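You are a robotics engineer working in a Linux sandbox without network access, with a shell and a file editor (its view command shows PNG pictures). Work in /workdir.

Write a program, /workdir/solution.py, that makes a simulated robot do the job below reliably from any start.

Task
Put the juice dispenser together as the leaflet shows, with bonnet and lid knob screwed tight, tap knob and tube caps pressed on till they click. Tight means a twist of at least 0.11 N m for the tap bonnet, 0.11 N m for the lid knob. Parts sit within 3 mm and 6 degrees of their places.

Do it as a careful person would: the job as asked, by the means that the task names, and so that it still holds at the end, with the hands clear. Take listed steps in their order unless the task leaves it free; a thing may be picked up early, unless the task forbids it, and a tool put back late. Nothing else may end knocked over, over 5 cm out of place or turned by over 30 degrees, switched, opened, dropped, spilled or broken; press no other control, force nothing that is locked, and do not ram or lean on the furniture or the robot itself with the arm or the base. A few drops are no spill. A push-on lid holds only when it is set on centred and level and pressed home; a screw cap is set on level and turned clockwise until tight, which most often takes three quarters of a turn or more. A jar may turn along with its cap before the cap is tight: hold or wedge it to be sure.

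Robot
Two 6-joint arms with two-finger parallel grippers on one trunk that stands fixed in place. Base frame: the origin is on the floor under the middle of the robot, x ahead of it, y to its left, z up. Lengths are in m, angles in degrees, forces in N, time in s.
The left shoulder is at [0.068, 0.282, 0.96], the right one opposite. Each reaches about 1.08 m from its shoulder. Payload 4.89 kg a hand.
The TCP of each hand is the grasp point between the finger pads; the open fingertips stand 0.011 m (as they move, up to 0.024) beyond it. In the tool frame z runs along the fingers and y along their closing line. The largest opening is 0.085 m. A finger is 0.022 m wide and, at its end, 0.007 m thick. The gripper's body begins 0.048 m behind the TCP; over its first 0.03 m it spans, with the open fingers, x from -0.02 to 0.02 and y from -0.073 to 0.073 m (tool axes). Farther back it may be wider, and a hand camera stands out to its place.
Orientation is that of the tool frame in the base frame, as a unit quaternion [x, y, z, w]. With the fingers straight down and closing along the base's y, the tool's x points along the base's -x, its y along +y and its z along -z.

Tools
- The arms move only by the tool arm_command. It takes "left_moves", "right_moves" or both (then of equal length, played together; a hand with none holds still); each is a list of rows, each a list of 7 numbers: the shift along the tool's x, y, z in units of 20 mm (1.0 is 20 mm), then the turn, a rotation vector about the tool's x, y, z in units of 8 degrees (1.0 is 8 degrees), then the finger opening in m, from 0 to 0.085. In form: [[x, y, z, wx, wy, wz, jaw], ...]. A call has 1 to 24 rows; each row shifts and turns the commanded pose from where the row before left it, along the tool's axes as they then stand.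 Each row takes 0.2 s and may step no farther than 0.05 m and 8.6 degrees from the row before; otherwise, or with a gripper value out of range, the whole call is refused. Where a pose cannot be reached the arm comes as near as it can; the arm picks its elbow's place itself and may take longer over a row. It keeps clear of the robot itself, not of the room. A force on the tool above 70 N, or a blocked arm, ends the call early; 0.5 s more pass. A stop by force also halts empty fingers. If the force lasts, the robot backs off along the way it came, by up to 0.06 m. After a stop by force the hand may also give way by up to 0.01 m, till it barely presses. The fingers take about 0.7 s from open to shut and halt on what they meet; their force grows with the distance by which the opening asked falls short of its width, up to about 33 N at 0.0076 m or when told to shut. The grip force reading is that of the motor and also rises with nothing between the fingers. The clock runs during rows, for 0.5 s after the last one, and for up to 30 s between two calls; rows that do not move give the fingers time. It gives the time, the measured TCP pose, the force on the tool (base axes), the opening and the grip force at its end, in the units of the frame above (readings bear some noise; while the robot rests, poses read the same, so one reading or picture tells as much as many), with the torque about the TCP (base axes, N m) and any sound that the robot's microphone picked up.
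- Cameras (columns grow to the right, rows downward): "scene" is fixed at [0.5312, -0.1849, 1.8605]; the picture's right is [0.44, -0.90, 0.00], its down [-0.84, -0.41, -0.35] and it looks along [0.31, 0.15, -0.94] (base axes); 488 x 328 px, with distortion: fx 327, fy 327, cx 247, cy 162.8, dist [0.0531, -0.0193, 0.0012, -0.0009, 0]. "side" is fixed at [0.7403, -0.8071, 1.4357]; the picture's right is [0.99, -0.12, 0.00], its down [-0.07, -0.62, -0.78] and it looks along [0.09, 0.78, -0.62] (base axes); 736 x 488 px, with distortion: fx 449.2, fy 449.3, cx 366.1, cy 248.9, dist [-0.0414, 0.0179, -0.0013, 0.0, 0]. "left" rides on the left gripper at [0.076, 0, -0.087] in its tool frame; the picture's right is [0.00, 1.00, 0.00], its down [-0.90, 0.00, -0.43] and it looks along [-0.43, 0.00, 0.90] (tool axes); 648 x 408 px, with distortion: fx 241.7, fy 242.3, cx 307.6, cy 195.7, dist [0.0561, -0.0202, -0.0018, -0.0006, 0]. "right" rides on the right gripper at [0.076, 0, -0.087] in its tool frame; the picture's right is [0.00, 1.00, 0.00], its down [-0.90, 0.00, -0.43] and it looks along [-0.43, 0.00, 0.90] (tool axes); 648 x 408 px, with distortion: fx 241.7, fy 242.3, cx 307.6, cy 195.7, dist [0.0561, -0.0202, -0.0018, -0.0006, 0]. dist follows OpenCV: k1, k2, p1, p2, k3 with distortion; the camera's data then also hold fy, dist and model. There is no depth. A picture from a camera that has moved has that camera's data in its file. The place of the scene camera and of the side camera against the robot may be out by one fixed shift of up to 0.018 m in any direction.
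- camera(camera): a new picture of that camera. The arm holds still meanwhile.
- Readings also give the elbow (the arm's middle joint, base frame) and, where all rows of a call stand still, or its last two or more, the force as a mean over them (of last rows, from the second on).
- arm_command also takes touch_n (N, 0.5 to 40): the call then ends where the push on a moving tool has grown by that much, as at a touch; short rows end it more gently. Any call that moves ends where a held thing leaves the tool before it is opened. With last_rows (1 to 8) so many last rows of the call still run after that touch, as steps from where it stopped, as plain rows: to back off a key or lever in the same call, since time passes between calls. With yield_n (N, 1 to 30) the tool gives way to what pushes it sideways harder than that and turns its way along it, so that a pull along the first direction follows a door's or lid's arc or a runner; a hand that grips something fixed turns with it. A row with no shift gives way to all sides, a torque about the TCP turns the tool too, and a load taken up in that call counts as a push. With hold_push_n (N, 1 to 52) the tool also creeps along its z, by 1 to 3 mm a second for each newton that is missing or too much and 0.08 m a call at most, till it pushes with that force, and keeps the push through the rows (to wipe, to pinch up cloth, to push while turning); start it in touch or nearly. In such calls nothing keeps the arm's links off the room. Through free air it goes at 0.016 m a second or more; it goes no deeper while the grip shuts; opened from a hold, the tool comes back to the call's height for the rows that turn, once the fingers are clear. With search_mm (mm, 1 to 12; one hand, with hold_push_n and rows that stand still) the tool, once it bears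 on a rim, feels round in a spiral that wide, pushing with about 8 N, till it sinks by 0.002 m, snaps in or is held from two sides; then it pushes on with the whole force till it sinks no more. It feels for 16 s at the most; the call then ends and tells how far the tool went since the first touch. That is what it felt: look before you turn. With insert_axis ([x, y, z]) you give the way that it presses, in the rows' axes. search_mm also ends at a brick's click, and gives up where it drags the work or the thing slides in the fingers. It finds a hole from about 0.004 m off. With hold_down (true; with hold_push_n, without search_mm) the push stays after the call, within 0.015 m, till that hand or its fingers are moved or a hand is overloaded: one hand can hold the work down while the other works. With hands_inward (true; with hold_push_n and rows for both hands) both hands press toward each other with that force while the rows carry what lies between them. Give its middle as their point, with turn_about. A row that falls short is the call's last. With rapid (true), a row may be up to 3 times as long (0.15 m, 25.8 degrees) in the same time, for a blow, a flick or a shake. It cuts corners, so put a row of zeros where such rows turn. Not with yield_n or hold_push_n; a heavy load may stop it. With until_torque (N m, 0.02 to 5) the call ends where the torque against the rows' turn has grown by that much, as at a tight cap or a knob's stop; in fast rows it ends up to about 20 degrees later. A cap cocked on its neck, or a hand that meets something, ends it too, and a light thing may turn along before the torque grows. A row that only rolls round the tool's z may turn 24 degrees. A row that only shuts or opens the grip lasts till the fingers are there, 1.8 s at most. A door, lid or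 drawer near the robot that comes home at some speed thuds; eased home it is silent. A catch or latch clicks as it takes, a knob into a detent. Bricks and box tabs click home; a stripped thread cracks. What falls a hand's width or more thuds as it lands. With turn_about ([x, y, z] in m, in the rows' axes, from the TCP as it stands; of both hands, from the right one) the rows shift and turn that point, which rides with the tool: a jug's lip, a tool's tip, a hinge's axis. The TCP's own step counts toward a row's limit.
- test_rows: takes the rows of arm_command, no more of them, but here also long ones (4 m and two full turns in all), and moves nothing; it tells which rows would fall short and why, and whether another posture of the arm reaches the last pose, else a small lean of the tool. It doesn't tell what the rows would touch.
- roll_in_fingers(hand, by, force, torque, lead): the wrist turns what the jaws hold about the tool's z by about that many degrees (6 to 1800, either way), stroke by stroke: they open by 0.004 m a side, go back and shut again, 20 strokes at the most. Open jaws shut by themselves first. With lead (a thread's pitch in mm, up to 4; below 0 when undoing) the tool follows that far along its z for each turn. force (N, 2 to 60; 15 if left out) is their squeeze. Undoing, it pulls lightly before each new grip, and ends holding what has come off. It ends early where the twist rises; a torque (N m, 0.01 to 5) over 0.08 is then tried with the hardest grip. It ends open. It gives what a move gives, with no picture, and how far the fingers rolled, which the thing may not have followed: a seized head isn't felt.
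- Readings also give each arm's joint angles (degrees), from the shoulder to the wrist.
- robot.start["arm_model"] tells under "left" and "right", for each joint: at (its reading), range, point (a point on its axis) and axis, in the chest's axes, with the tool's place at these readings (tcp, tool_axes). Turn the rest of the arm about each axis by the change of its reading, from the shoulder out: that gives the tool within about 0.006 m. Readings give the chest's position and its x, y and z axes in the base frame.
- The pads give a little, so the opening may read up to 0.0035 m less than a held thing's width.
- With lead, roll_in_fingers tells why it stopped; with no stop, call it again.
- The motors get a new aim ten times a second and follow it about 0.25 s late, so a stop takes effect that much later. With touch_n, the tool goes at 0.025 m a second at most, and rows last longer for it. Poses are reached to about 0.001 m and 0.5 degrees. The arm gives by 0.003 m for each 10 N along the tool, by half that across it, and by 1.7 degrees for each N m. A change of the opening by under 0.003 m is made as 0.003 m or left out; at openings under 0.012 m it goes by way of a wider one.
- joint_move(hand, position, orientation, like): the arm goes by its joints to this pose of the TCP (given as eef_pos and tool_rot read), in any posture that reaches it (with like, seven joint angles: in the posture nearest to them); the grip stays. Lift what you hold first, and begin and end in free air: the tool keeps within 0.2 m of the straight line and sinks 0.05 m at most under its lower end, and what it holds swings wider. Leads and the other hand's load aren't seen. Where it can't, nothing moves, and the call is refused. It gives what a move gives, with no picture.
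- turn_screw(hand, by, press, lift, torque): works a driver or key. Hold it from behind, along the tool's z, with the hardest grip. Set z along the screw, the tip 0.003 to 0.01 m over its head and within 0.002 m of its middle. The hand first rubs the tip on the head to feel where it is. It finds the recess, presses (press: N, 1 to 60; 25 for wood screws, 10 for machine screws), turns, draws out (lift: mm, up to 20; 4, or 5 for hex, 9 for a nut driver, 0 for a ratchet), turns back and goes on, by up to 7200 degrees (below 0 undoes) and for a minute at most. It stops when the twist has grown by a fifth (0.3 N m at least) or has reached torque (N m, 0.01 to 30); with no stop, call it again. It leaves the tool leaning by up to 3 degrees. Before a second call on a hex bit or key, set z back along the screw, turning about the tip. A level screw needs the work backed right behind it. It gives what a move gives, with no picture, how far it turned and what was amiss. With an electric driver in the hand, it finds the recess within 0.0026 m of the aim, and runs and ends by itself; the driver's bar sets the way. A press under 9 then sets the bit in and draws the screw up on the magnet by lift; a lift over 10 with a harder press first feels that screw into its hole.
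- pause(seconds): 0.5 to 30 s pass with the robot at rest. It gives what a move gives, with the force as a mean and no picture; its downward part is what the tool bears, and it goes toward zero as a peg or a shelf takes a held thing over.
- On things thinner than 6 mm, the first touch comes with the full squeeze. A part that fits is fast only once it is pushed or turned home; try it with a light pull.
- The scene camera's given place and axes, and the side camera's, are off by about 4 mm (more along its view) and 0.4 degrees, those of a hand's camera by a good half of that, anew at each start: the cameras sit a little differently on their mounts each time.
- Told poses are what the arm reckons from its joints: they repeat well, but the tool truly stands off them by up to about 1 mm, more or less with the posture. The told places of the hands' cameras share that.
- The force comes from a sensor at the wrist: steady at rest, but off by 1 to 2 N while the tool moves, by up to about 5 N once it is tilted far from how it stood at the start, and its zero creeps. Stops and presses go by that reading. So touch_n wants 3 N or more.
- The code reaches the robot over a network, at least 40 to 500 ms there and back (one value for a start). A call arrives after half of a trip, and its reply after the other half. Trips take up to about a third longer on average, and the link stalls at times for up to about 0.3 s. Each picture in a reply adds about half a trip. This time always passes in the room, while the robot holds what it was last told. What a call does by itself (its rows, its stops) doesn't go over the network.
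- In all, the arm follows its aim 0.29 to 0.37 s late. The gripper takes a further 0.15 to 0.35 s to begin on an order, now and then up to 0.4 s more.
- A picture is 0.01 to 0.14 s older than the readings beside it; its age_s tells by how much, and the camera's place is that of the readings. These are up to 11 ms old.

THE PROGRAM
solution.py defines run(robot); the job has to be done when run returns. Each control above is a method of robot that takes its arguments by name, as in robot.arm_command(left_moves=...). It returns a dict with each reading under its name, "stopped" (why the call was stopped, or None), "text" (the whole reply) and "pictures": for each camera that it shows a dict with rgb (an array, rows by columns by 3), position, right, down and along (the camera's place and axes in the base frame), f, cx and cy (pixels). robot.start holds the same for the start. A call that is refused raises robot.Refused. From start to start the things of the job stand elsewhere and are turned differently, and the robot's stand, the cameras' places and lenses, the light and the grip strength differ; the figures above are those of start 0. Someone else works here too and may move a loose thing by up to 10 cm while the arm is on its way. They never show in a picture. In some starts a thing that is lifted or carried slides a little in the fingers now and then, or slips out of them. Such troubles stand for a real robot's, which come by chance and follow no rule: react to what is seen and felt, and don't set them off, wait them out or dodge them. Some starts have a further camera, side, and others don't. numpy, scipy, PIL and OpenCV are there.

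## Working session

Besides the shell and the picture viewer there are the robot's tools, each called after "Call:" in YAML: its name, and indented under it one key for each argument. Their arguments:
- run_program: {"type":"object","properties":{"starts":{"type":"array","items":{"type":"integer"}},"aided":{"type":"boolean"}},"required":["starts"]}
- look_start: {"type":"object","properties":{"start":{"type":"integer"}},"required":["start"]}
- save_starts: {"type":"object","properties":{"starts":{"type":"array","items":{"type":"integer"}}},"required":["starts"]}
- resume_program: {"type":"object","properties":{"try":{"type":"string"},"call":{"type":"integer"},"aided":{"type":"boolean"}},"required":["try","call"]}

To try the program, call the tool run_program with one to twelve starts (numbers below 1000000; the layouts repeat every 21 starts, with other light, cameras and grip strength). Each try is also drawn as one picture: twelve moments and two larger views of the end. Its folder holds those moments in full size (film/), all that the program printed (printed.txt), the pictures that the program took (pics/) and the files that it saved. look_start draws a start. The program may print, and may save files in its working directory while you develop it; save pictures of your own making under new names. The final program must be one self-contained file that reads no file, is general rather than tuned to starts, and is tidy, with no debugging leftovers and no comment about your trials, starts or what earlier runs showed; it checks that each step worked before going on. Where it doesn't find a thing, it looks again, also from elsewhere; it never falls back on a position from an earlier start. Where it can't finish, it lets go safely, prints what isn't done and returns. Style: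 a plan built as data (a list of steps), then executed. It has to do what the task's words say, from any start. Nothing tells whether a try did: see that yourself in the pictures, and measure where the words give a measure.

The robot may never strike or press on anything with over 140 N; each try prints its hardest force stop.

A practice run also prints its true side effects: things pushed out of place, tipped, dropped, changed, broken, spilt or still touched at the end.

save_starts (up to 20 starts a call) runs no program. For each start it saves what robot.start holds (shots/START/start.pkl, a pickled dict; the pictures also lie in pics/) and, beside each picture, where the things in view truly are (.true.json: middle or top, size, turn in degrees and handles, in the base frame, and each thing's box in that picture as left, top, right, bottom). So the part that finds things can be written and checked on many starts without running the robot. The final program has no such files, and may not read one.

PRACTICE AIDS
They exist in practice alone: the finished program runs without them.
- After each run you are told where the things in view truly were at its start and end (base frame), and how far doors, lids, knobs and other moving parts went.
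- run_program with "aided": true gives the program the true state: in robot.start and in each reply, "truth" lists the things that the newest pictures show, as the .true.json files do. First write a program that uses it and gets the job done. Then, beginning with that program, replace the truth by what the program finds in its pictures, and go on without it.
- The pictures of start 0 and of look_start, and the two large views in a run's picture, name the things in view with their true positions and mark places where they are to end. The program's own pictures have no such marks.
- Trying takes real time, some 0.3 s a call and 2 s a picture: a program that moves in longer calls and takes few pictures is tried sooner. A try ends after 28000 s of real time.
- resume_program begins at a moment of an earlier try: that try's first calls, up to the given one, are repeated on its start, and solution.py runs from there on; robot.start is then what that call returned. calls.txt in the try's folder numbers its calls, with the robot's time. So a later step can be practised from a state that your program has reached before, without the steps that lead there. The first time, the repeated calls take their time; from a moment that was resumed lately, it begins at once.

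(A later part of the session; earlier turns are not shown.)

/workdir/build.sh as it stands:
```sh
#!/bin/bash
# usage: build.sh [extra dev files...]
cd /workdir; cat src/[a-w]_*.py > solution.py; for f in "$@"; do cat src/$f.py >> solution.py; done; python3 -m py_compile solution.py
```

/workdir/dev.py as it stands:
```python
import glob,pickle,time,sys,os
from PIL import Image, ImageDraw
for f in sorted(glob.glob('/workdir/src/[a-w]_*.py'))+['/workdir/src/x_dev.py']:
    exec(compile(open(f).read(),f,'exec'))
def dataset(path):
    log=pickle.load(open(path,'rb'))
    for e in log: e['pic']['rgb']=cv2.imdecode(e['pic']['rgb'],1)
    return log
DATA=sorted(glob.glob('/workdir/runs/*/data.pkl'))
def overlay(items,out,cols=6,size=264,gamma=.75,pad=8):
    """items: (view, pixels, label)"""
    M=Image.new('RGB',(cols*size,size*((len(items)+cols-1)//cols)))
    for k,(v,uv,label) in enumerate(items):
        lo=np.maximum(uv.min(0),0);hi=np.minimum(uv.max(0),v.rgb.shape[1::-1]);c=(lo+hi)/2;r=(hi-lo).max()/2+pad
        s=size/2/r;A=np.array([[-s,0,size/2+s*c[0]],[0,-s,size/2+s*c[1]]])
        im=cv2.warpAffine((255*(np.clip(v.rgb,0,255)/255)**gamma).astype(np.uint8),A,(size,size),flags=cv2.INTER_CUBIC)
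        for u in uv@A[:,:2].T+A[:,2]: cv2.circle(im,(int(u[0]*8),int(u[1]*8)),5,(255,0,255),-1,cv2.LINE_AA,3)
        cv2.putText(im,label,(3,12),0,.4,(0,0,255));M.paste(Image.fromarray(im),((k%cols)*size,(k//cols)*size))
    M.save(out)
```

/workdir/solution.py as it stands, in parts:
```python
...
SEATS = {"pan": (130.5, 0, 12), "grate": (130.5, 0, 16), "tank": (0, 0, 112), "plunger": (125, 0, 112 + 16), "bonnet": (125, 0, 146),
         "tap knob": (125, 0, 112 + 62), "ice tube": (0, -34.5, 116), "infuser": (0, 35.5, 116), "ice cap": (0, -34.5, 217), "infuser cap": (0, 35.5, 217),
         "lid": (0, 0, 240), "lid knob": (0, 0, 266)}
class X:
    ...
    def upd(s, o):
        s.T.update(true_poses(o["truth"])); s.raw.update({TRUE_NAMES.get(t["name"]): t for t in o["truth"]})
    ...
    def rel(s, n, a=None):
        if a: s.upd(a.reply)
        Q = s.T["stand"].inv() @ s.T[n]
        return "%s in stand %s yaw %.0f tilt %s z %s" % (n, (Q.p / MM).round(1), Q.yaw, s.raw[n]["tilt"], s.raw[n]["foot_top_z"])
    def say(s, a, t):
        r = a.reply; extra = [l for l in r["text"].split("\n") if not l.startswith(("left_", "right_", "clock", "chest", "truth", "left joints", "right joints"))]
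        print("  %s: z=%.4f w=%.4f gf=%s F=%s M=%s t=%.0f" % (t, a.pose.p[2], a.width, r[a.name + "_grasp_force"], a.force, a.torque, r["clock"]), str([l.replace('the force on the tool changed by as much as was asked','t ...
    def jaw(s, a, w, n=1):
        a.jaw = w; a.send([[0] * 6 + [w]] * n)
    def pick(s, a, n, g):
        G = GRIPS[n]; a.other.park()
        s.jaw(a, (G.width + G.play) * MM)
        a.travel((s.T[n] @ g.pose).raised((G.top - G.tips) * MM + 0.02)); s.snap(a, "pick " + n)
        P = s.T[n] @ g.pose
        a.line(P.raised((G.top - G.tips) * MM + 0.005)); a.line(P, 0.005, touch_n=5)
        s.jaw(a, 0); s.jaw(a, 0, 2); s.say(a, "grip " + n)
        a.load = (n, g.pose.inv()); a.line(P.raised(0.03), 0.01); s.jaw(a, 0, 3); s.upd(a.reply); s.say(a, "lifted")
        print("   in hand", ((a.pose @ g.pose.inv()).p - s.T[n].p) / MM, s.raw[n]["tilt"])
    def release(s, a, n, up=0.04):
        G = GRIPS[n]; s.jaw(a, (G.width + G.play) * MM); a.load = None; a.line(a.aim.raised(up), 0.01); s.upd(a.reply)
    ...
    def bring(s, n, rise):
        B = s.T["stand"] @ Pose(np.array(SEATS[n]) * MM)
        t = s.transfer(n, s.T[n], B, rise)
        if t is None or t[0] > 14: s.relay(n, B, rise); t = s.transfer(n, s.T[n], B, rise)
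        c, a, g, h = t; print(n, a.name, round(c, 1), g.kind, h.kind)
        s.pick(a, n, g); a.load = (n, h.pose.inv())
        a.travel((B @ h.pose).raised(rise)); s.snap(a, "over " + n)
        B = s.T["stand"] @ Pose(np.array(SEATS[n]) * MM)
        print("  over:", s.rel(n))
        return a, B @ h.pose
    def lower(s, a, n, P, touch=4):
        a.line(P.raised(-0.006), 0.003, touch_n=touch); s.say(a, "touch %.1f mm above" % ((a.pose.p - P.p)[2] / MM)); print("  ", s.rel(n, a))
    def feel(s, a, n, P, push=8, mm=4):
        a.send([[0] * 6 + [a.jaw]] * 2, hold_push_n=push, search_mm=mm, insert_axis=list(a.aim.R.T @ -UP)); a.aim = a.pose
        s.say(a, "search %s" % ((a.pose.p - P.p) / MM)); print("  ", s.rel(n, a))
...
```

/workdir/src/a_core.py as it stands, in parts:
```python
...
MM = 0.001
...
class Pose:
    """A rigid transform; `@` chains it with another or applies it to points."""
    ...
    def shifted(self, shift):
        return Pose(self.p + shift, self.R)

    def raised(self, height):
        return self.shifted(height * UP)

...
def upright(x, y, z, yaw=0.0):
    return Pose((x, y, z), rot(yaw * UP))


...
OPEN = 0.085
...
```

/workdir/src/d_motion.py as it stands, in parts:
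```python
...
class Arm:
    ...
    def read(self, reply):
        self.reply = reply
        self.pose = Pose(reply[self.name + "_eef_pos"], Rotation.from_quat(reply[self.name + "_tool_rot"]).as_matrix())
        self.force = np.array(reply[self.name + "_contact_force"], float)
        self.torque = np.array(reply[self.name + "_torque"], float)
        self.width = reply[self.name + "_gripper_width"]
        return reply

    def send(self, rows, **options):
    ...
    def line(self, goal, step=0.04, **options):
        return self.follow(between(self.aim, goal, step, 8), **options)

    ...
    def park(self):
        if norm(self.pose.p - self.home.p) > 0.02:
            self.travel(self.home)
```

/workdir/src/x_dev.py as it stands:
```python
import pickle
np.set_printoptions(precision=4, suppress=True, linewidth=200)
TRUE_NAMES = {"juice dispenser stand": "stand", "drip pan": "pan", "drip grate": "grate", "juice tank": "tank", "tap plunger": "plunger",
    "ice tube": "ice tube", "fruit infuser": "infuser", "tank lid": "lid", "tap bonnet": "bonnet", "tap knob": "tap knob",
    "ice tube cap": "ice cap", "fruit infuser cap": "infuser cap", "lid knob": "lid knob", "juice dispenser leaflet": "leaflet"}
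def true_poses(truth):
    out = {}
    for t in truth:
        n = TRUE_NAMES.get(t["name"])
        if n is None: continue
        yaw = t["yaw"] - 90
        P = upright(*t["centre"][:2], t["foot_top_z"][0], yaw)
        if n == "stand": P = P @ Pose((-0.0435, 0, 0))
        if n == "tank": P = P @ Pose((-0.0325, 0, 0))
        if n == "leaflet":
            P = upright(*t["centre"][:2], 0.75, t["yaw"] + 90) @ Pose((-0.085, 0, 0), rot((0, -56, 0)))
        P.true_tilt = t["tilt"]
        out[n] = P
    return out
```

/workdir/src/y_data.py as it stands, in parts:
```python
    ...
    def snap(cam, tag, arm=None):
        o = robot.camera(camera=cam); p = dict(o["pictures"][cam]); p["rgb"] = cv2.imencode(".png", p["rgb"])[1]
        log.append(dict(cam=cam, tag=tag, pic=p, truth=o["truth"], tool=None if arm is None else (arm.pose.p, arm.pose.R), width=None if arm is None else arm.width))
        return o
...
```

Call:
resume_program:
  try: "014_start2"
  call: 177
  aided: true

```text
start 2: the program ran to its end; ended at 369 s after 37 calls; force stops 0; side effects: none; picture: runs/017_start2/film.png
truly, at the start (base frame, m): juice dispenser stand middle [0.774, 0.222, 0.803], turned -74.0 degrees; drip pan middle [0.671, 0.02, 0.75], turned 99.0 degrees; drip grate middle [0.787, -0.195, 0.756], turned -78.0 degrees; juice tank middle [0.79, 0.459, 0.807], turned -79.0 degrees; tap plunger middle [0.721, 0.34, 0.769], turned -38.0 degrees; ice tube middle [0.892, 0.61, 0.796], turned -1.0 degrees; fruit infuser middle [0.708, 0.632, 0.796], turned -134.0 degrees; tank lid middle [0.836, 0.014, 0.759], turned -61.0 degrees; tap bonnet middle [0.604, 0.668, 0.748], turned -150.0 degrees; tap knob middle [0.611, 0.366, 0.753], turned -92.0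 degrees; ice tube cap middle [0.607, 0.575, 0.747], turned -110.0 degrees; fruit infuser cap middle [0.876, 0.705, 0.747], turned 110.0 degrees; lid knob middle [0.9, -0.179, 0.754], turned -180.0 degrees
truly, at the end (base frame, m): juice dispenser stand middle [0.774, 0.222, 0.803], turned -74.0 degrees; drip pan middle [0.69, 0.198, 0.762], turned 106.0 degrees; drip grate middle [0.691, 0.198, 0.771], turned -74.0 degrees; juice tank middle [0.786, 0.225, 0.919], turned -74.0 degrees; tap plunger middle [0.696, 0.2, 0.897], turned -41.0 degrees; ice tube middle [0.892, 0.61, 0.796], turned -1.0 degrees; fruit infuser middle [0.708, 0.632, 0.796], turned -134.0 degrees; tank lid middle [0.836, 0.014, 0.759], turned -61.0 degrees; tap bonnet middle [0.697, 0.2, 0.894], turned 176.0 degrees; tap knob middle [0.696, 0.2, 0.929], turned -106.0 degrees; ice tube cap middle [0.607, 0.575, 0.747], turned -110.0 degrees; fruit infuser cap middle [0.876, 0.705, 0.747], turned 110.0 degrees; lid knob middle [0.9, -0.179, 0.754], turned -180.0 degrees
6.51629632520679 (20,)
0.07921338697858199 (0, 1, (np.float64(-63.393059557020905), np.float64(-36.60000000000001)))
  grip tap knob: z=0.7753 w=0.0243 gf=29.8 F=[ 0.1 -0.8  0.4] M=[ 0.14 -0.04  0.06] t=296 []
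  lifted: z=0.8057 w=0.0243 gf=29.4 F=[ 0.3 -1.1 -0.1] M=[0.19 0.02 0.06] t=298 []
   in hand [ 0.21   -0.0128  0.2572] 0
  pinch: z=0.9784 w=0.0033 gf=26.2 F=[-1.7 -0.3  0.9] M=[ 0.21  0.11 -0.15] t=313 []
  hold: z=0.9784 w=0.0033 gf=25.8 F=[-4.7  1.6 21.6] M=[ 0.2   0.25 -0.19] t=316 []
tank in stand [ -0.4   0.1 112. ] yaw 0 tilt 0 z [0.852, 0.987]
tap knob in stand [124.5  -0.4 205. ] yaw -30 tilt 0 z [0.945, 0.972]
  touch 3.1 mm above: z=0.9526 w=0.0243 gf=30.2 F=[ 0.4 -0.8  1.2] M=[0.14 0.06 0.08] t=323 ['stopped in row 13 (right hand): touch']
   tap knob in stand [124.5  -0.4 177. ] yaw -30 tilt 0 z [0.917, 0.943]
  search [ 1.1239 -2.022   2.8406]: z=0.9523 w=0.0243 gf=29.7 F=[0.1 4.8 6.7] M=[ 0.31 -0.04  0.06] t=340 ['the right tool went since the first touch: [0.0006, -0.0019, 0.0]']
   tap knob in stand [124.1   1.8 177. ] yaw -31 tilt 1 z [0.917, 0.944]
  push 10: z=0.9521 w=0.0243 gf=30.0 F=[-2.3  2.6 10.1] M=[0.33 0.06 0.1 ] t=342 []
8 177. ] yaw -30 tilt 1 z [0.917, 0.943]  yaw 0 tilt 0 z [0.852, 0.987] [-5.1, 1.4, 19.0]
  push 20: z=0.9517 w=0.0243 gf=29.5 F=[-6.3  0.5 18.8] M=[0.31 0.12 0.11] t=345 []
2 176. ] yaw -30 tilt 2 z [0.916, 0.943]  yaw 0 tilt 0 z [0.852, 0.987] [-4.2, 1.0, 19.0]
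  push 30: z=0.9501 w=0.0243 gf=30.4 F=[-9.5 -2.2 27.4] M=[ 0.24 -0.05  0.09] t=347 ['heard: snap']
5 175. ] yaw -30 tilt 3 z [0.915, 0.943]  yaw 0 tilt 0 z [0.852, 0.987] [-1.7, 1.2, 19.5]
  push 40: z=0.9338 w=0.0240 gf=30.2 F=[-11.3  -3.   27.6] M=[ 0.21 -0.13  0.09] t=349 []
5 175. ] yaw -30 tilt 4 z [0.915, 0.943]  yaw 0 tilt 0 z [0.852, 0.987] [-2.0, 2.0, 19.2]
tap knob in stand [124.5  -0.4 176. ] yaw -32 tilt 0 z [0.916, 0.942]
  eased: z=0.9782 w=0.0033 gf=26.5 F=[-4.6  1.9 17.3] M=[ 0.21  0.11 -0.21] t=361 []
```

```bash
cd /workdir
cat > src/z_run.py <<'E'
def run(robot):
    x = X(robot, upright(0.9, 0.26, 0.74, 11))
    x.snap()
    for n, rise in (("ice tube", 0.04), ("infuser", 0.04), ("ice cap", 0.03), ("infuser cap", 0.03)):
        B = x.T["stand"] @ Pose(np.array(SEATS[n]) * MM)
        a, P = x.bring(n, rise); x.lower(a, n, P)
        if a.pose.p[2] - P.p[2] > 0.0095: x.feel(a, n, P)
        if "cap" in n:
            for f in (10, 15, 20, 25):
                a.send([[0] * 6 + [a.jaw]] * 8, hold_push_n=f); a.aim = a.pose
                x.say(a, "push %d" % f); print(x.rel(n, a))
                if "heard" in a.reply["text"]: break
            a.line(a.aim.raised(a.force[2] * 0.0003))
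        x.release(a, n); x.snap(a, "after " + n); print(x.rel(n))
    x.jaw(a, OPEN)
    for a in x.arms: a.park()
    x.snap()
E
python3 - <<'E'
s=open('/workdir/src/y_exp.py').read()
s=s.replace('''; s.say(a, "grip " + n)''','').replace('''; s.say(a, "lifted")''','').replace('print("   in hand",','print("   in hand", a.width, a.force[2],')
open('/workdir/src/y_exp.py','w').write(s)
E
./build.sh x_dev y_exp z_run
```

```text
(no output)
```

Call:
resume_program:
  try: "017_start2"
  call: 214
  aided: true

```text
start 2: the program crashed; ended at 374 s after 10 calls; force stops 0; side effects: jd core is still touched; picture: runs/018_start2/film.png
truly, at the start (base frame, m): juice dispenser stand middle [0.774, 0.222, 0.803], turned -74.0 degrees; drip pan middle [0.671, 0.02, 0.75], turned 99.0 degrees; drip grate middle [0.787, -0.195, 0.756], turned -78.0 degrees; juice tank middle [0.79, 0.459, 0.807], turned -79.0 degrees; tap plunger middle [0.721, 0.34, 0.769], turned -38.0 degrees; ice tube middle [0.892, 0.61, 0.796], turned -1.0 degrees; fruit infuser middle [0.708, 0.632, 0.796], turned -134.0 degrees; tank lid middle [0.836, 0.014, 0.759], turned -61.0 degrees; tap bonnet middle [0.604, 0.668, 0.748], turned -150.0 degrees; tap knob middle [0.611, 0.366, 0.753], turned -92.0 degrees; ice tube cap middle [0.607, 0.575, 0.747], turned -110.0 degrees; fruit infuser cap middle [0.876, 0.705, 0.747], turned 110.0 degrees; lid knob middle [0.9, -0.179, 0.754], turned -180.0 degrees
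truly, at the end (base frame, m): juice dispenser stand middle [0.774, 0.222, 0.803], turned -74.0 degrees; drip pan middle [0.69, 0.198, 0.762], turned 106.0 degrees; drip grate middle [0.691, 0.198, 0.771], turned -74.0 degrees; juice tank middle [0.786, 0.225, 0.919], turned -75.0 degrees; tap plunger middle [0.696, 0.201, 0.897], turned -42.0 degrees; ice tube middle [0.892, 0.61, 0.826], turned -1.0 degrees; fruit infuser middle [0.708, 0.632, 0.796], turned -134.0 degrees; tank lid middle [0.836, 0.014, 0.759], turned -61.0 degrees; tap bonnet middle [0.696, 0.201, 0.894], turned 176.0 degrees; tap knob middle [0.696, 0.201, 0.93], turned -101.0 degrees; ice tube cap middle [0.607, 0.575, 0.747], turned -110.0 degrees; fruit infuser cap middle [0.876, 0.705, 0.747], turned 110.0 degrees; lid knob middle [0.9, -0.179, 0.754], turned -180.0 degrees
ice tube left 6.5 (10,) (10,)
   in hand 0.0399 -1.6 [ 0.2327  0.5113 -0.3548] 0
Traceback (most recent call last):
  File "solution.py", line 739, in run
    a, P = x.bring(n, rise); x.lower(a, n, P)
           ~~~~~~~^^^^^^^^^
  File "solution.py", line 723, in bring
    a.travel((B @ h.pose).raised(rise)); s.snap(a, "over " + n)
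    ~~~~~~~~^^^^^^^^^^^^^^^^^^^^^^^^^^^
  File "solution.py", line 557, in travel
    raise Trouble(f"the {self.name} arm finds no free way")
<run_path>.Trouble: the left arm finds no free way
```

```bash
cd /workdir && sed -i 's/("ice tube", 0.04), ("infuser", 0.04), ("ice cap", 0.03), ("infuser cap", 0.03)/("ice tube", 0.143), ("infuser", 0.143), ("ice cap", 0.045), ("infuser cap", 0.045)/' src/z_run.py && python3 - <<'E'
s=open('/workdir/src/y_exp.py').read()
s=s.replace('''        print("  over:", s.rel(n))
''','''        if rise > 0.1: a.line((B @ h.pose).raised(0.035), 0.015); s.snap(a, "in " + n)
        print("  over:", s.rel(n))
''')
open('/workdir/src/y_exp.py','w').write(s)
E
./build.sh x_dev y_exp z_run
```

```text
(no output)
```

Call:
resume_program:
  try: "017_start2"
  call: 214
  aided: true

```text
start 2: the program ran to its end; ended at 523 s after 92 calls; force stops 0; side effects: none; picture: runs/019_start2/film.png
truly, at the start (base frame, m): juice dispenser stand middle [0.774, 0.222, 0.803], turned -74.0 degrees; drip pan middle [0.671, 0.02, 0.75], turned 99.0 degrees; drip grate middle [0.787, -0.195, 0.756], turned -78.0 degrees; juice tank middle [0.79, 0.459, 0.807], turned -79.0 degrees; tap plunger middle [0.721, 0.34, 0.769], turned -38.0 degrees; ice tube middle [0.892, 0.61, 0.796], turned -1.0 degrees; fruit infuser middle [0.708, 0.632, 0.796], turned -134.0 degrees; tank lid middle [0.836, 0.014, 0.759], turned -61.0 degrees; tap bonnet middle [0.604, 0.668, 0.748], turned -150.0 degrees; tap knob middle [0.611, 0.366, 0.753], turned -92.0 degrees; ice tube cap middle [0.607, 0.575, 0.747], turned -110.0 degrees; fruit infuser cap middle [0.876, 0.705, 0.747], turned 110.0 degrees; lid knob middle [0.9, -0.179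, 0.754], turned -180.0 degrees
truly, at the end (base frame, m): juice dispenser stand middle [0.774, 0.222, 0.803], turned -74.0 degrees; drip pan middle [0.69, 0.198, 0.762], turned 106.0 degrees; drip grate middle [0.691, 0.198, 0.771], turned -74.0 degrees; juice tank middle [0.784, 0.226, 0.919], turned -75.0 degrees; tap plunger middle [0.694, 0.202, 0.897], turned -43.0 degrees; ice tube middle [0.807, 0.267, 0.912], turned 76.0 degrees; fruit infuser middle [0.825, 0.199, 0.912], turned 121.0 degrees; tank lid middle [0.836, 0.014, 0.759], turned -61.0 degrees; tap bonnet middle [0.695, 0.202, 0.894], turned 175.0 degrees; tap knob middle [0.694, 0.202, 0.93], turned -101.0 degrees; ice tube cap middle [0.807, 0.267, 0.967], turned 151.0 degrees; fruit infuser cap middle [0.828, 0.204, 0.971], turned -1.0 degrees; lid knob middle [0.9, -0.179, 0.754], turned -180.0 degrees
.985]
  search [-1.3352 -1.3353 -0.922 ]: z=0.9652 w=0.0309 gf=29.7 F=[-0.2 -0.6  0.3] M=[ 0.11 -0.03  0.04] t=421 ['the left tool went since the first touch: [-0.0011, -0.0012, -0.0169]', 'stopped in row 2 (left hand): it sank and bears again, or is held from two sides']
   infuser in stand [  1.8  35.9 116. ] yaw -165 tilt 0 z [0.856, 0.968]
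infuser in stand [  0.5  35.2 116. ] yaw -165 tilt 0 z [0.856, 0.968]
ice cap left 10.5 (0,) (0,)
   in hand 0.0465 -0.5 [-0.7369 -0.8578  0.2599] 0
  over: ice cap in stand [  0.3 -34.4 262. ] yaw -135 tilt 0 z [1.002, 1.018]
  touch 3.2 mm above: z=0.9844 w=0.0465 gf=29.9 F=[-0.3 -0.9  0.9] M=[ 0.14 -0.01  0.04] t=450 ['stopped in row 17 (left hand): touch']
   ice cap in stand [ -0.6 -34.2 220. ] yaw -135 tilt 0 z [0.96, 0.976]
  push 10: z=0.9841 w=0.0465 gf=29.3 F=[-0.8 -0.8  9.5] M=[0.16 0.03 0.04] t=453 []
ice cap in stand [ -0.6 -34.2 220. ] yaw -135 tilt 1 z [0.96, 0.975]
  push 15: z=0.9830 w=0.0465 gf=29.4 F=[-1.2 -1.2 14.7] M=[0.22 0.26 0.01] t=455 ['heard: snap']
ice cap in stand [ -0.6 -34.2 219. ] yaw -135 tilt 0 z [0.959, 0.974]
ice cap in stand [ -0.6 -34.2 219. ] yaw -135 tilt 0 z [0.959, 0.974]
infuser cap left 10.3 (0,) (0,)
   in hand 0.0387 -0.9 [-0.0363  0.2669 -0.1684] 0
  over: infuser cap in stand [ -0.7  34.5 262. ] yaw 75 tilt 0 z [1.002, 1.017]
  touch 10.8 mm above: z=0.9932 w=0.0387 gf=30.1 F=[-0.5 -1.4  0.9] M=[ 0.19 -0.09  0.02] t=486 ['stopped in row 15 (left hand): touch']
   infuser cap in stand [  0.3  34.2 228. ] yaw 75 tilt 0 z [0.968, 0.983]
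  search [-1.      1.1346 10.8315]: z=0.9932 w=0.0387 gf=29.4 F=[-0.3 -0.9  7.3] M=[ 0.13  0.15 -0.01] t=504 ['the left tool went since the first touch: [-0.0009, 0.0009, -0.0001]']
   infuser cap in stand [  0.3  34.2 227. ] yaw 75 tilt 1 z [0.967, 0.983]
  push 10: z=0.9931 w=0.0387 gf=30.0 F=[-0.6 -1.1 11.3] M=[0.21 0.22 0.02] t=506 []
infuser cap in stand [  1.2  34.  227. ] yaw 75 tilt 1 z [0.967, 0.983]
  push 15: z=0.9929 w=0.0387 gf=30.0 F=[-0.5 -1.  14.1] M=[0.16 0.26 0.  ] t=508 []
infuser cap in stand [  0.3  34.2 227. ] yaw 75 tilt 1 z [0.967, 0.983]
  push 20: z=0.9924 w=0.0387 gf=30.0 F=[-0.2 -1.3 18.9] M=[0.06 0.16 0.01] t=511 []
infuser cap in stand [  0.3  34.2 227. ] yaw 75 tilt 2 z [0.967, 0.983]
  push 25: z=0.9915 w=0.0387 gf=29.8 F=[-0.7 -0.6 24.9] M=[0.02 0.24 0.  ] t=513 []
infuser cap in stand [  0.3  34.2 226. ] yaw 75 tilt 3 z [0.966, 0.984]
infuser cap in stand [ -3.4  32.2 213. ] yaw 73 tilt 24 z [0.953, 0.989]
```

```bash
cd /workdir && head -12 runs/019_start2/printed.txt | cut -c1-200; grep -n camera runs/019_start2/calls.txt | tail -18 | tr '\n' ';'; cat > t2.py <<'E'
from dev import *
L=[]
for d in sys.argv[1:]: L+=[e for e in dataset(f'runs/{d}/asm.pkl') if e['cam']!='scene' and not e['tag'].startswith('pick')]
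L=L[:15]
M=Image.new('RGB',(3*540,340*((len(L)+2)//3)))
for k,e in enumerate(L):
    im=Image.fromarray(e['pic']['rgb']).resize((540,340));ImageDraw.Draw(im).text((3,3),e['tag'],fill='red');M.paste(im,(k%3*540,k//3*340))
M.save('v/a.png')
E
python3 t2.py 019_start2
```

```text
ice tube left 6.5 (10,) (10,)
   in hand 0.0399 -1.2 [ 0.5447  0.9014 -0.1633] 1
  over: ice tube in stand [ -1.6 -33.9 151. ] yaw 150 tilt 1 z [0.891, 1.003]
  touch 0.1 mm above: z=0.9654 w=0.0399 gf=29.5 F=[-0.3 -1.2  0.1] M=[ 0.22 -0.02 -0.01] t=385 ['stopped in row 14 (left hand): touch']
   ice tube in stand [ -0.6 -34.2 116. ] yaw 150 tilt 1 z [0.856, 0.969]
ice tube in stand [ -1.6 -33.9 116. ] yaw 151 tilt 0 z [0.856, 0.968]
infuser left 5.0 (10,) (10,)
   in hand 0.0309 -1.3 [-0.3085 -0.5007 -1.2259] 0
  over: infuser in stand [ -0.7  34.5 150. ] yaw -165 tilt 0 z [0.89, 1.003]
  touch 16.2 mm above: z=0.9823 w=0.0309 gf=29.9 F=[-0.3 -1.9  1.1] M=[ 0.12 -0.02  0.03] t=416 ['stopped in row 9 (left hand): touch']
   infuser in stand [ -0.4  35.5 133. ] yaw -165 tilt 0 z [0.873, 0.985]
  search [-1.3352 -1.3353 -0.922 ]: z=0.9652 w=0.0309 gf=29.7 F=[-0.2 -0.6  0.3] M=[ 0.11 -0.03  0.04] t=421 ['the left tool went since the first touch: [-0.0011, -0.0012, -0.0169]', 'stopped in row 2
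206:206 354.2 s camera;214:214 359.4 s camera;215:215 359.6 s camera;218:218 364.6 s camera;228:228 379.3 s camera;230:230 381.8 s camera;234:234 388.6 s camera;239:239 395.5 s camera;249:249 410.9 s camera;251:251 413.4 s camera;256:256 423.6 s camera;261:261 431.4 s camera;271:271 446.3 s camera;278:278 459.4 s camera;283:283 467.8 s camera;293:293 482.9 s camera;303:303 517.4 s camera;306:306 522.6 s camera;
```

View /workdir/v/a.png

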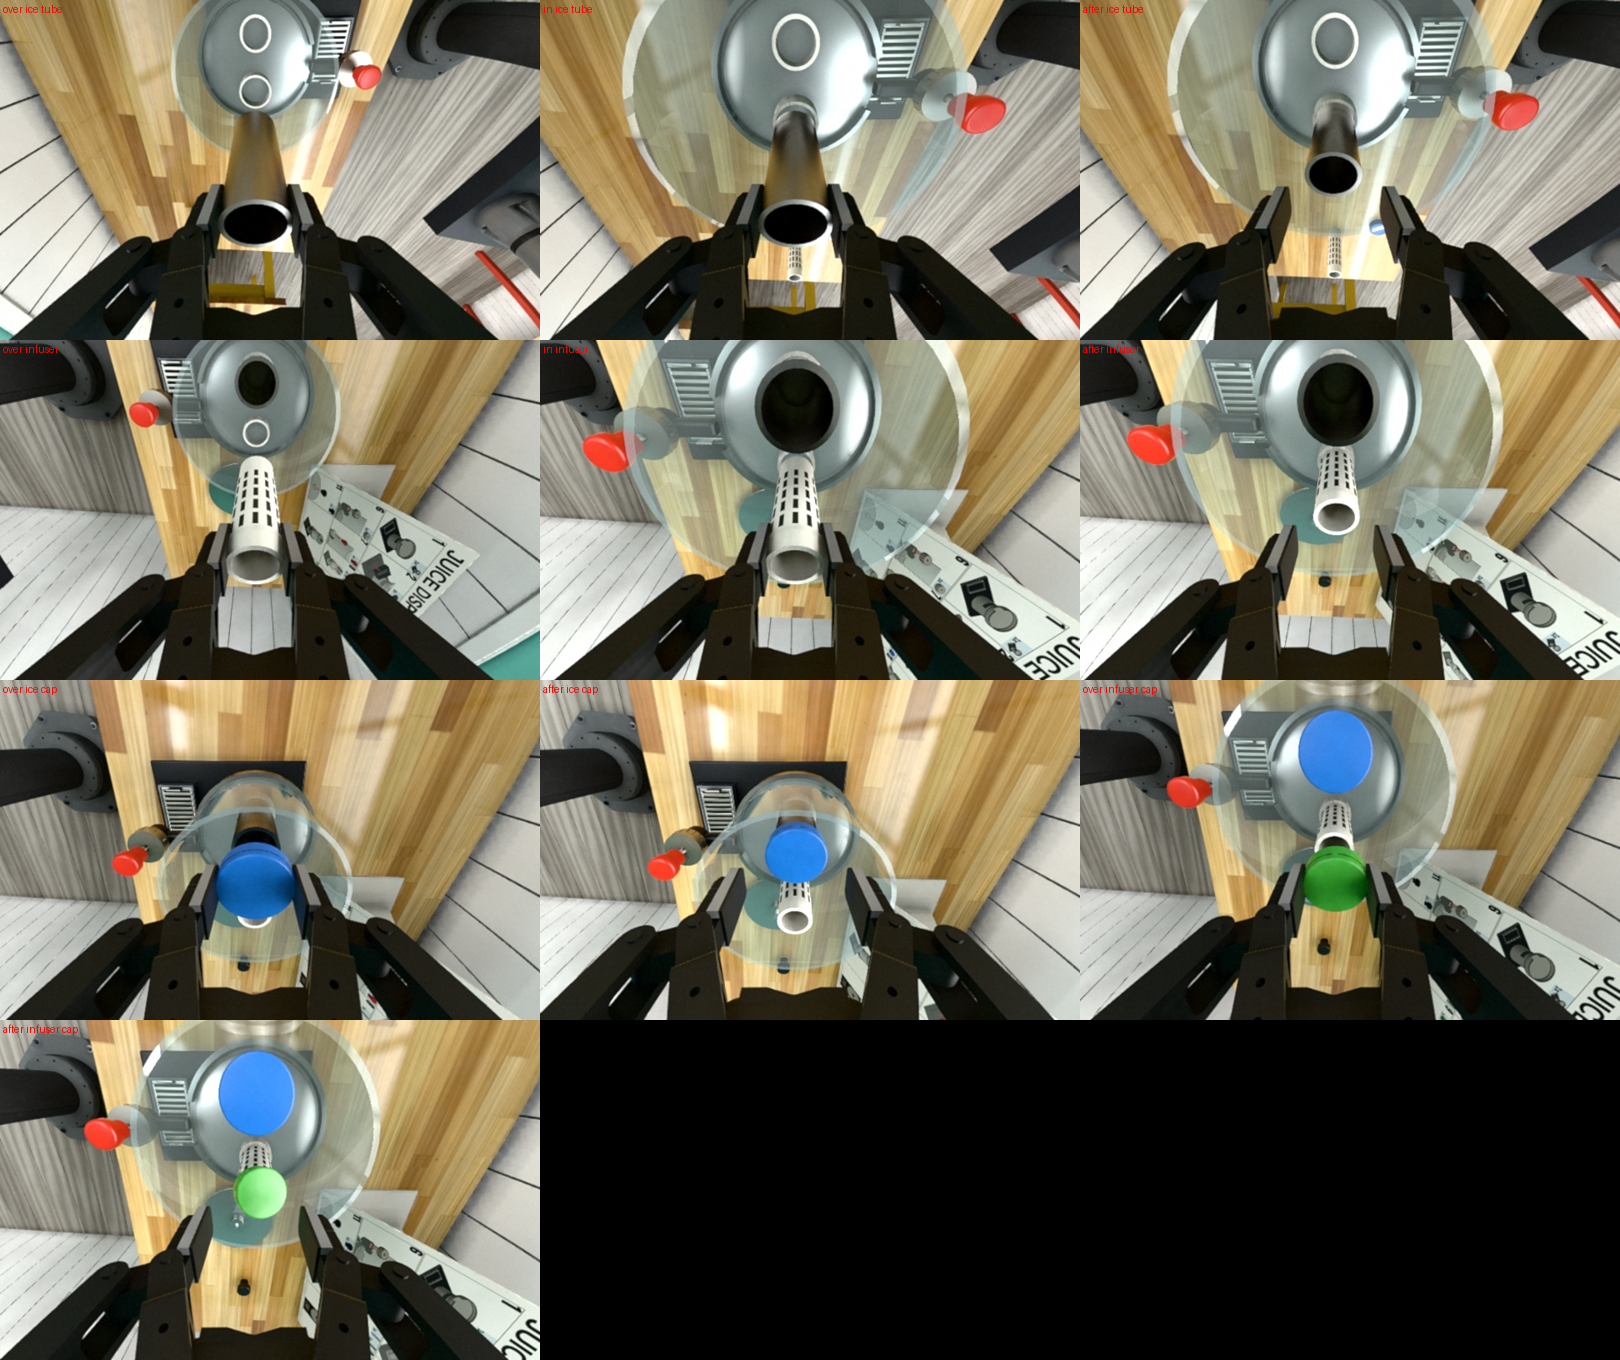

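```bash
cd /workdir
cat > src/z_run.py <<'E'
def run(robot):
    x = X(robot, upright(0.9, 0.26, 0.74, 11)); a = x.L; a.jaw = 0
    x.snap(); n = "infuser cap"; P = a.pose.raised(-0.0325)
    for dx, dy in [(0, 0)] + [(r * np.cos(t), r * np.sin(t)) for r, k in ((0.7, 6), (1.4, 12)) for t in np.arange(k) * 2 * np.pi / k]:
        Q = P.shifted((dx * MM, dy * MM, 0)); a.line(Q.raised(0.001)); a.line(Q.raised(-0.014), 0.002, touch_n=3); x.upd(a.reply)
        z = (a.pose.p - P.p)[2] / MM; print("%.1f %.1f -> %.1f" % (dx, dy, z), (x.T["infuser"].p / MM)[:2], a.torque)
        if z < -5: break
        a.line(Q.raised(0.001))
    x.release(a, n, 0.03); x.jaw(a, 0); a.line(a.aim.raised(-0.04), 0.003, touch_n=4); x.say(a, "tips")
    for k in range(10):
        a.line(a.aim.raised(-0.0015)); x.say(a, "press")
        if "heard" in a.reply["text"]: break
    a.line(a.aim.raised(0.04)); print(x.rel(n, a)); x.jaw(a, OPEN); a.park()
    n = "lid"
    a, P = x.bring(n, 0.03); x.lower(a, n, P)
    x.release(a, n); x.snap(a, "after " + n); print(x.rel(n))
    x.jaw(a, OPEN)
    for a in x.arms: a.park()
    x.snap()
E
./build.sh x_dev y_exp z_run
```

```text
(no output)
```

Call:
resume_program:
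  try: "019_start2"
  call: 293
  aided: true

```text
start 2: the program ran to its end; ended at 602 s after 96 calls; force stops 0; side effects: none; picture: runs/020_start2/film.png
truly, at the start (base frame, m): juice dispenser stand middle [0.774, 0.222, 0.803], turned -74.0 degrees; drip pan middle [0.671, 0.02, 0.75], turned 99.0 degrees; drip grate middle [0.787, -0.195, 0.756], turned -78.0 degrees; juice tank middle [0.79, 0.459, 0.807], turned -79.0 degrees; tap plunger middle [0.721, 0.34, 0.769], turned -38.0 degrees; ice tube middle [0.892, 0.61, 0.796], turned -1.0 degrees; fruit infuser middle [0.708, 0.632, 0.796], turned -134.0 degrees; tank lid middle [0.836, 0.014, 0.759], turned -61.0 degrees; tap bonnet middle [0.604, 0.668, 0.748], turned -150.0 degrees; tap knob middle [0.611, 0.366, 0.753], turned -92.0 degrees; ice tube cap middle [0.607, 0.575, 0.747], turned -110.0 degrees; fruit infuser cap middle [0.876, 0.705, 0.747], turned 110.0 degrees; lid knob middle [0.9, -0.179, 0.754], turned -180.0 degrees
truly, at the end (base frame, m): juice dispenser stand middle [0.774, 0.222, 0.803], turned -74.0 degrees; drip pan middle [0.69, 0.198, 0.762], turned 106.0 degrees; drip grate middle [0.691, 0.198, 0.771], turned -74.0 degrees; juice tank middle [0.784, 0.226, 0.919], turned -74.0 degrees; tap plunger middle [0.695, 0.201, 0.897], turned -42.0 degrees; ice tube middle [0.964, 0.677, 0.76], turned -46.0 degrees; fruit infuser middle [0.763, 0.216, 0.912], turned 110.0 degrees; tank lid middle [0.815, 0.234, 0.998], turned 166.0 degrees; tap bonnet middle [0.695, 0.201, 0.894], turned 176.0 degrees; tap knob middle [0.695, 0.201, 0.93], turned -101.0 degrees; ice tube cap middle [0.797, 0.286, 0.88], turned -180.0 degrees; fruit infuser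 cap middle [0.86, 0.261, 0.876], turned 36.0 degrees; lid knob middle [0.9, -0.179, 0.754], turned -180.0 degrees
0.0 0.0 -> -0.9 [824. 201.] [ 0.2  -0.02  0.01]
0.7 0.0 -> -0.7 [824. 201.] [ 0.19 -0.07  0.02]
0.4 0.6 -> -0.9 [824. 201.] [ 0.15 -0.01  0.02]
-0.3 0.6 -> -0.9 [825. 201.] [ 0.17 -0.01  0.01]
-0.7 0.0 -> -1.0 [825. 201.] [ 0.18 -0.02  0.02]
-0.4 -0.6 -> -0.9 [824. 201.] [ 0.16 -0.04  0.01]
0.4 -0.6 -> -0.9 [824. 201.] [0.15 0.   0.02]
1.4 0.0 -> -0.9 [824. 201.] [ 0.18 -0.04  0.02]
1.2 0.7 -> -1.0 [824. 201.] [0.17 0.   0.02]
0.7 1.2 -> -0.8 [824. 201.] [ 0.12 -0.02  0.01]
0.0 1.4 -> -0.8 [824. 201.] [0.19 0.02 0.  ]
-0.7 1.2 -> -0.9 [825. 201.] [ 0.14 -0.02  0.  ]
-1.2 0.7 -> -0.8 [825. 201.] [ 0.15 -0.03  0.01]
-1.4 0.0 -> -1.0 [825. 201.] [ 0.22 -0.06  0.01]
-1.2 -0.7 -> -0.6 [825. 201.] [ 0.19 -0.03  0.02]
-0.7 -1.2 -> -0.8 [824. 201.] [ 0.13 -0.02  0.02]
-0.0 -1.4 -> -0.9 [824. 201.] [0.15 0.03 0.01]
0.7 -1.2 -> -1.0 [824. 201.] [ 0.06 -0.03  0.03]
1.2 -0.7 -> -1.0 [824. 201.] [ 0.13 -0.01  0.03]
  tips: z=0.9917 w=0.0000 gf=24.1 F=[-0.4 -1.2  1.1] M=[ 0.19 -0.03  0.02] t=552 ['stopped in row 13 (left hand): touch']
  press: z=0.9914 w=0.0000 gf=23.2 F=[-0.6 -0.9  3.5] M=[ 0.17 -0.03  0.03] t=553 []
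  press: z=0.9913 w=0.0000 gf=23.3 F=[-0.5 -0.9  5.3] M=[0.23 0.02 0.03] t=554 []
  press: z=0.9912 w=0.0000 gf=23.2 F=[-0.7 -0.7  7.1] M=[0.23 0.   0.04] t=555 []
  press: z=0.9910 w=0.0000 gf=22.9 F=[-1.  -0.6 10.5] M=[0.28 0.   0.03] t=556 []
  press: z=0.9907 w=0.0000 gf=23.4 F=[-1.2 -0.2 12.2] M=[0.29 0.02 0.04] t=557 []
  press: z=0.9904 w=0.0000 gf=23.8 F=[-1.1 -0.7 13.5] M=[0.35 0.02 0.04] t=558 []
  press: z=0.9901 w=0.0000 gf=23.3 F=[-1.2 -0.4 15.5] M=[0.37 0.05 0.04] t=559 []
  press: z=0.9854 w=0.0000 gf=23.0 F=[ 1.7 -2.6  9.3] M=[ 0.27 -0.02  0.01] t=560 []
  press: z=0.9844 w=0.0000 gf=21.7 F=[-1.8 -0.6 12.1] M=[ 0.03 -0.03  0.04] t=560 []
  press: z=0.9840 w=0.0000 gf=20.0 F=[-1.5 -1.  14.7] M=[ 0.14 -0.06  0.04] t=561 []
infuser cap in stand [-49.5 -16.  113. ] yaw 109 tilt 90 z [0.853, 0.898]
lid left 6.1 (20,) (20,)
   in hand 0.0273 -2.5 [-0.0241 -0.0981  0.3624] 1
  over: lid in stand [  0.5  -1.2 270. ] yaw -121 tilt 0 z [1.01, 1.049]
  touch 2.8 mm above: z=1.0235 w=0.0273 gf=30.0 F=[-0.7  0.2 -0.7] M=[0.22 0.06 0.04] t=594 ['stopped in row 12 (left hand): touch']
   lid in stand [ -0.5  -0.9 237. ] yaw -120 tilt 3 z [0.977, 1.027]
lid in stand [  0.8  -0.2 239. ] yaw -120 tilt 0 z [0.979, 1.017]
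```

View /workdir/runs/020_start2/film.png

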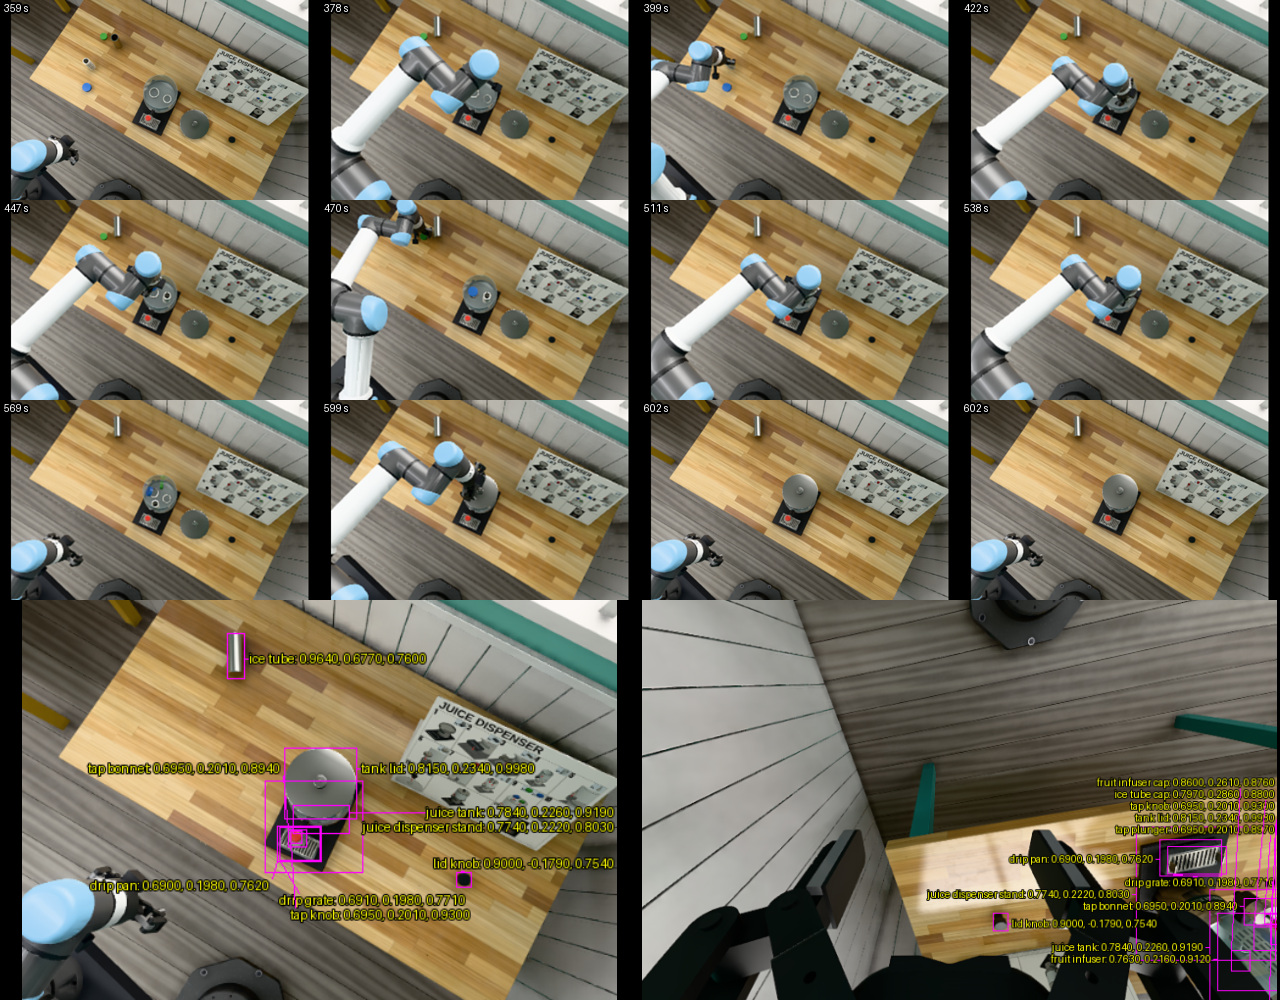

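```bash
cd /workdir && ls runs/020_start2/film; sed -n '292,296p;333,362p' runs/020_start2/calls.txt | tr '\n' ';'; python3 - <<'E'
from dev import *
for d in ('019_start2','020_start2'):
  for e in dataset(f'runs/{d}/asm.pkl')[-5:]:
    print(d,e['tag'],e['tool'] and e['tool'][0],[(TRUE_NAMES[t['name']],t['centre'],t['tilt']) for t in e['truth'] if 'ube' in t['name'] or 'nfus' in t['name']])
E
```

```text
00_359s.png
01_378s.png
02_399s.png
03_422s.png
04_447s.png
05_470s.png
06_511s.png
07_538s.png
08_569s.png
09_599s.png
10_602s.png
11_602s.png
292 484.1 s arm_command;293 484.2 s camera;294 484.4 s camera;295 485.4 s arm_command;296 486.9 s arm_command;333 525.5 s arm_command;334 526.4 s arm_command;335 527.6 s arm_command;336 528.5 s arm_command;337 529.5 s arm_command;338 530.7 s arm_command;339 531.6 s arm_command;340 532.5 s arm_command;341 533.8 s arm_command;342 534.8 s arm_command;343 535.7 s arm_command;344 537.1 s arm_command;345 538.0 s arm_command;346 538.9 s arm_command;347 540.2 s arm_command;348 541.2 s arm_command;349 542.1 s arm_command;350 543.4 s arm_command;351 544.3 s arm_command;352 545.6 s arm_command;353 547.1 s arm_command;354 548.9 s arm_command;355 552.2 s arm_command;356 553.1 s arm_command;357 554.1 s arm_command;358 555.0 s arm_command;359 555.9 s arm_command;360 556.8 s arm_command;361 557.8 s arm_command;362 558.7 s arm_command;019_start2 after ice cap [0.8061 0.2678 1.0202] [('ice tube', [0.807, 0.267, 0.912], 0), ('infuser', [0.825, 0.2, 0.912], 0), ('ice cap', [0.807, 0.267, 0.967], 0), ('infuser cap', [0.876, 0.705, 0.747], 0)]
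019_start2 pick infuser cap [0.876  0.7054 0.7981] [('ice tube', [0.807, 0.267, 0.912], 0), ('infuser', [0.825, 0.2, 0.912], 0), ('ice cap', [0.807, 0.267, 0.967], 0), ('infuser cap', [0.876, 0.705, 0.747], 0)]
019_start2 over infuser cap [0.8255 0.2007 1.0275] [('ice tube', [0.807, 0.267, 0.912], 0), ('infuser', [0.825, 0.2, 0.912], 0), ('ice cap', [0.807, 0.267, 0.967], 0), ('infuser cap', [0.826, 0.201, 1.009], 0)]
019_start2 after infuser cap [0.8248 0.2015 1.0242] [('ice tube', [0.807, 0.267, 0.912], 0), ('infuser', [0.825, 0.199, 0.912], 0), ('ice cap', [0.807, 0.267, 0.967], 0), ('infuser cap', [0.828, 0.204, 0.971], 24)]
019_start2  None [('ice tube', [0.807, 0.267, 0.912], 0), ('infuser', [0.825, 0.199, 0.912], 0), ('ice cap', [0.807, 0.267, 0.967], 0), ('infuser cap', [0.828, 0.204, 0.971], 24)]
020_start2  None [('ice tube', [0.964, 0.677, 0.76], 90), ('infuser', [0.824, 0.201, 0.912], 0), ('ice cap', [0.807, 0.272, 0.885], 0), ('infuser cap', [0.826, 0.207, 1.009], 0)]
020_start2 pick lid [0.8325 0.0079 0.8109] [('ice tube', [0.964, 0.677, 0.76], 90), ('infuser', [0.763, 0.217, 0.912], 0), ('ice cap', [0.796, 0.287, 0.88], 63), ('infuser cap', [0.859, 0.263, 0.875], 90)]
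020_start2 over lid [0.813  0.2413 1.0517] [('ice tube', [0.964, 0.677, 0.76], 90), ('infuser', [0.763, 0.217, 0.912], 0), ('ice cap', [0.796, 0.287, 0.88], 63), ('infuser cap', [0.859, 0.263, 0.875], 90)]
020_start2 after lid [0.8136 0.2408 1.0632] [('ice tube', [0.964, 0.677, 0.76], 90), ('infuser', [0.763, 0.216, 0.912], 0), ('ice cap', [0.797, 0.286, 0.88], 63), ('infuser cap', [0.86, 0.261, 0.876], 90)]
020_start2  None [('ice tube', [0.964, 0.677, 0.76], 90), ('infuser', [0.763, 0.216, 0.912], 0), ('ice cap', [0.797, 0.286, 0.88], 63), ('infuser cap', [0.86, 0.261, 0.876], 90)]
```

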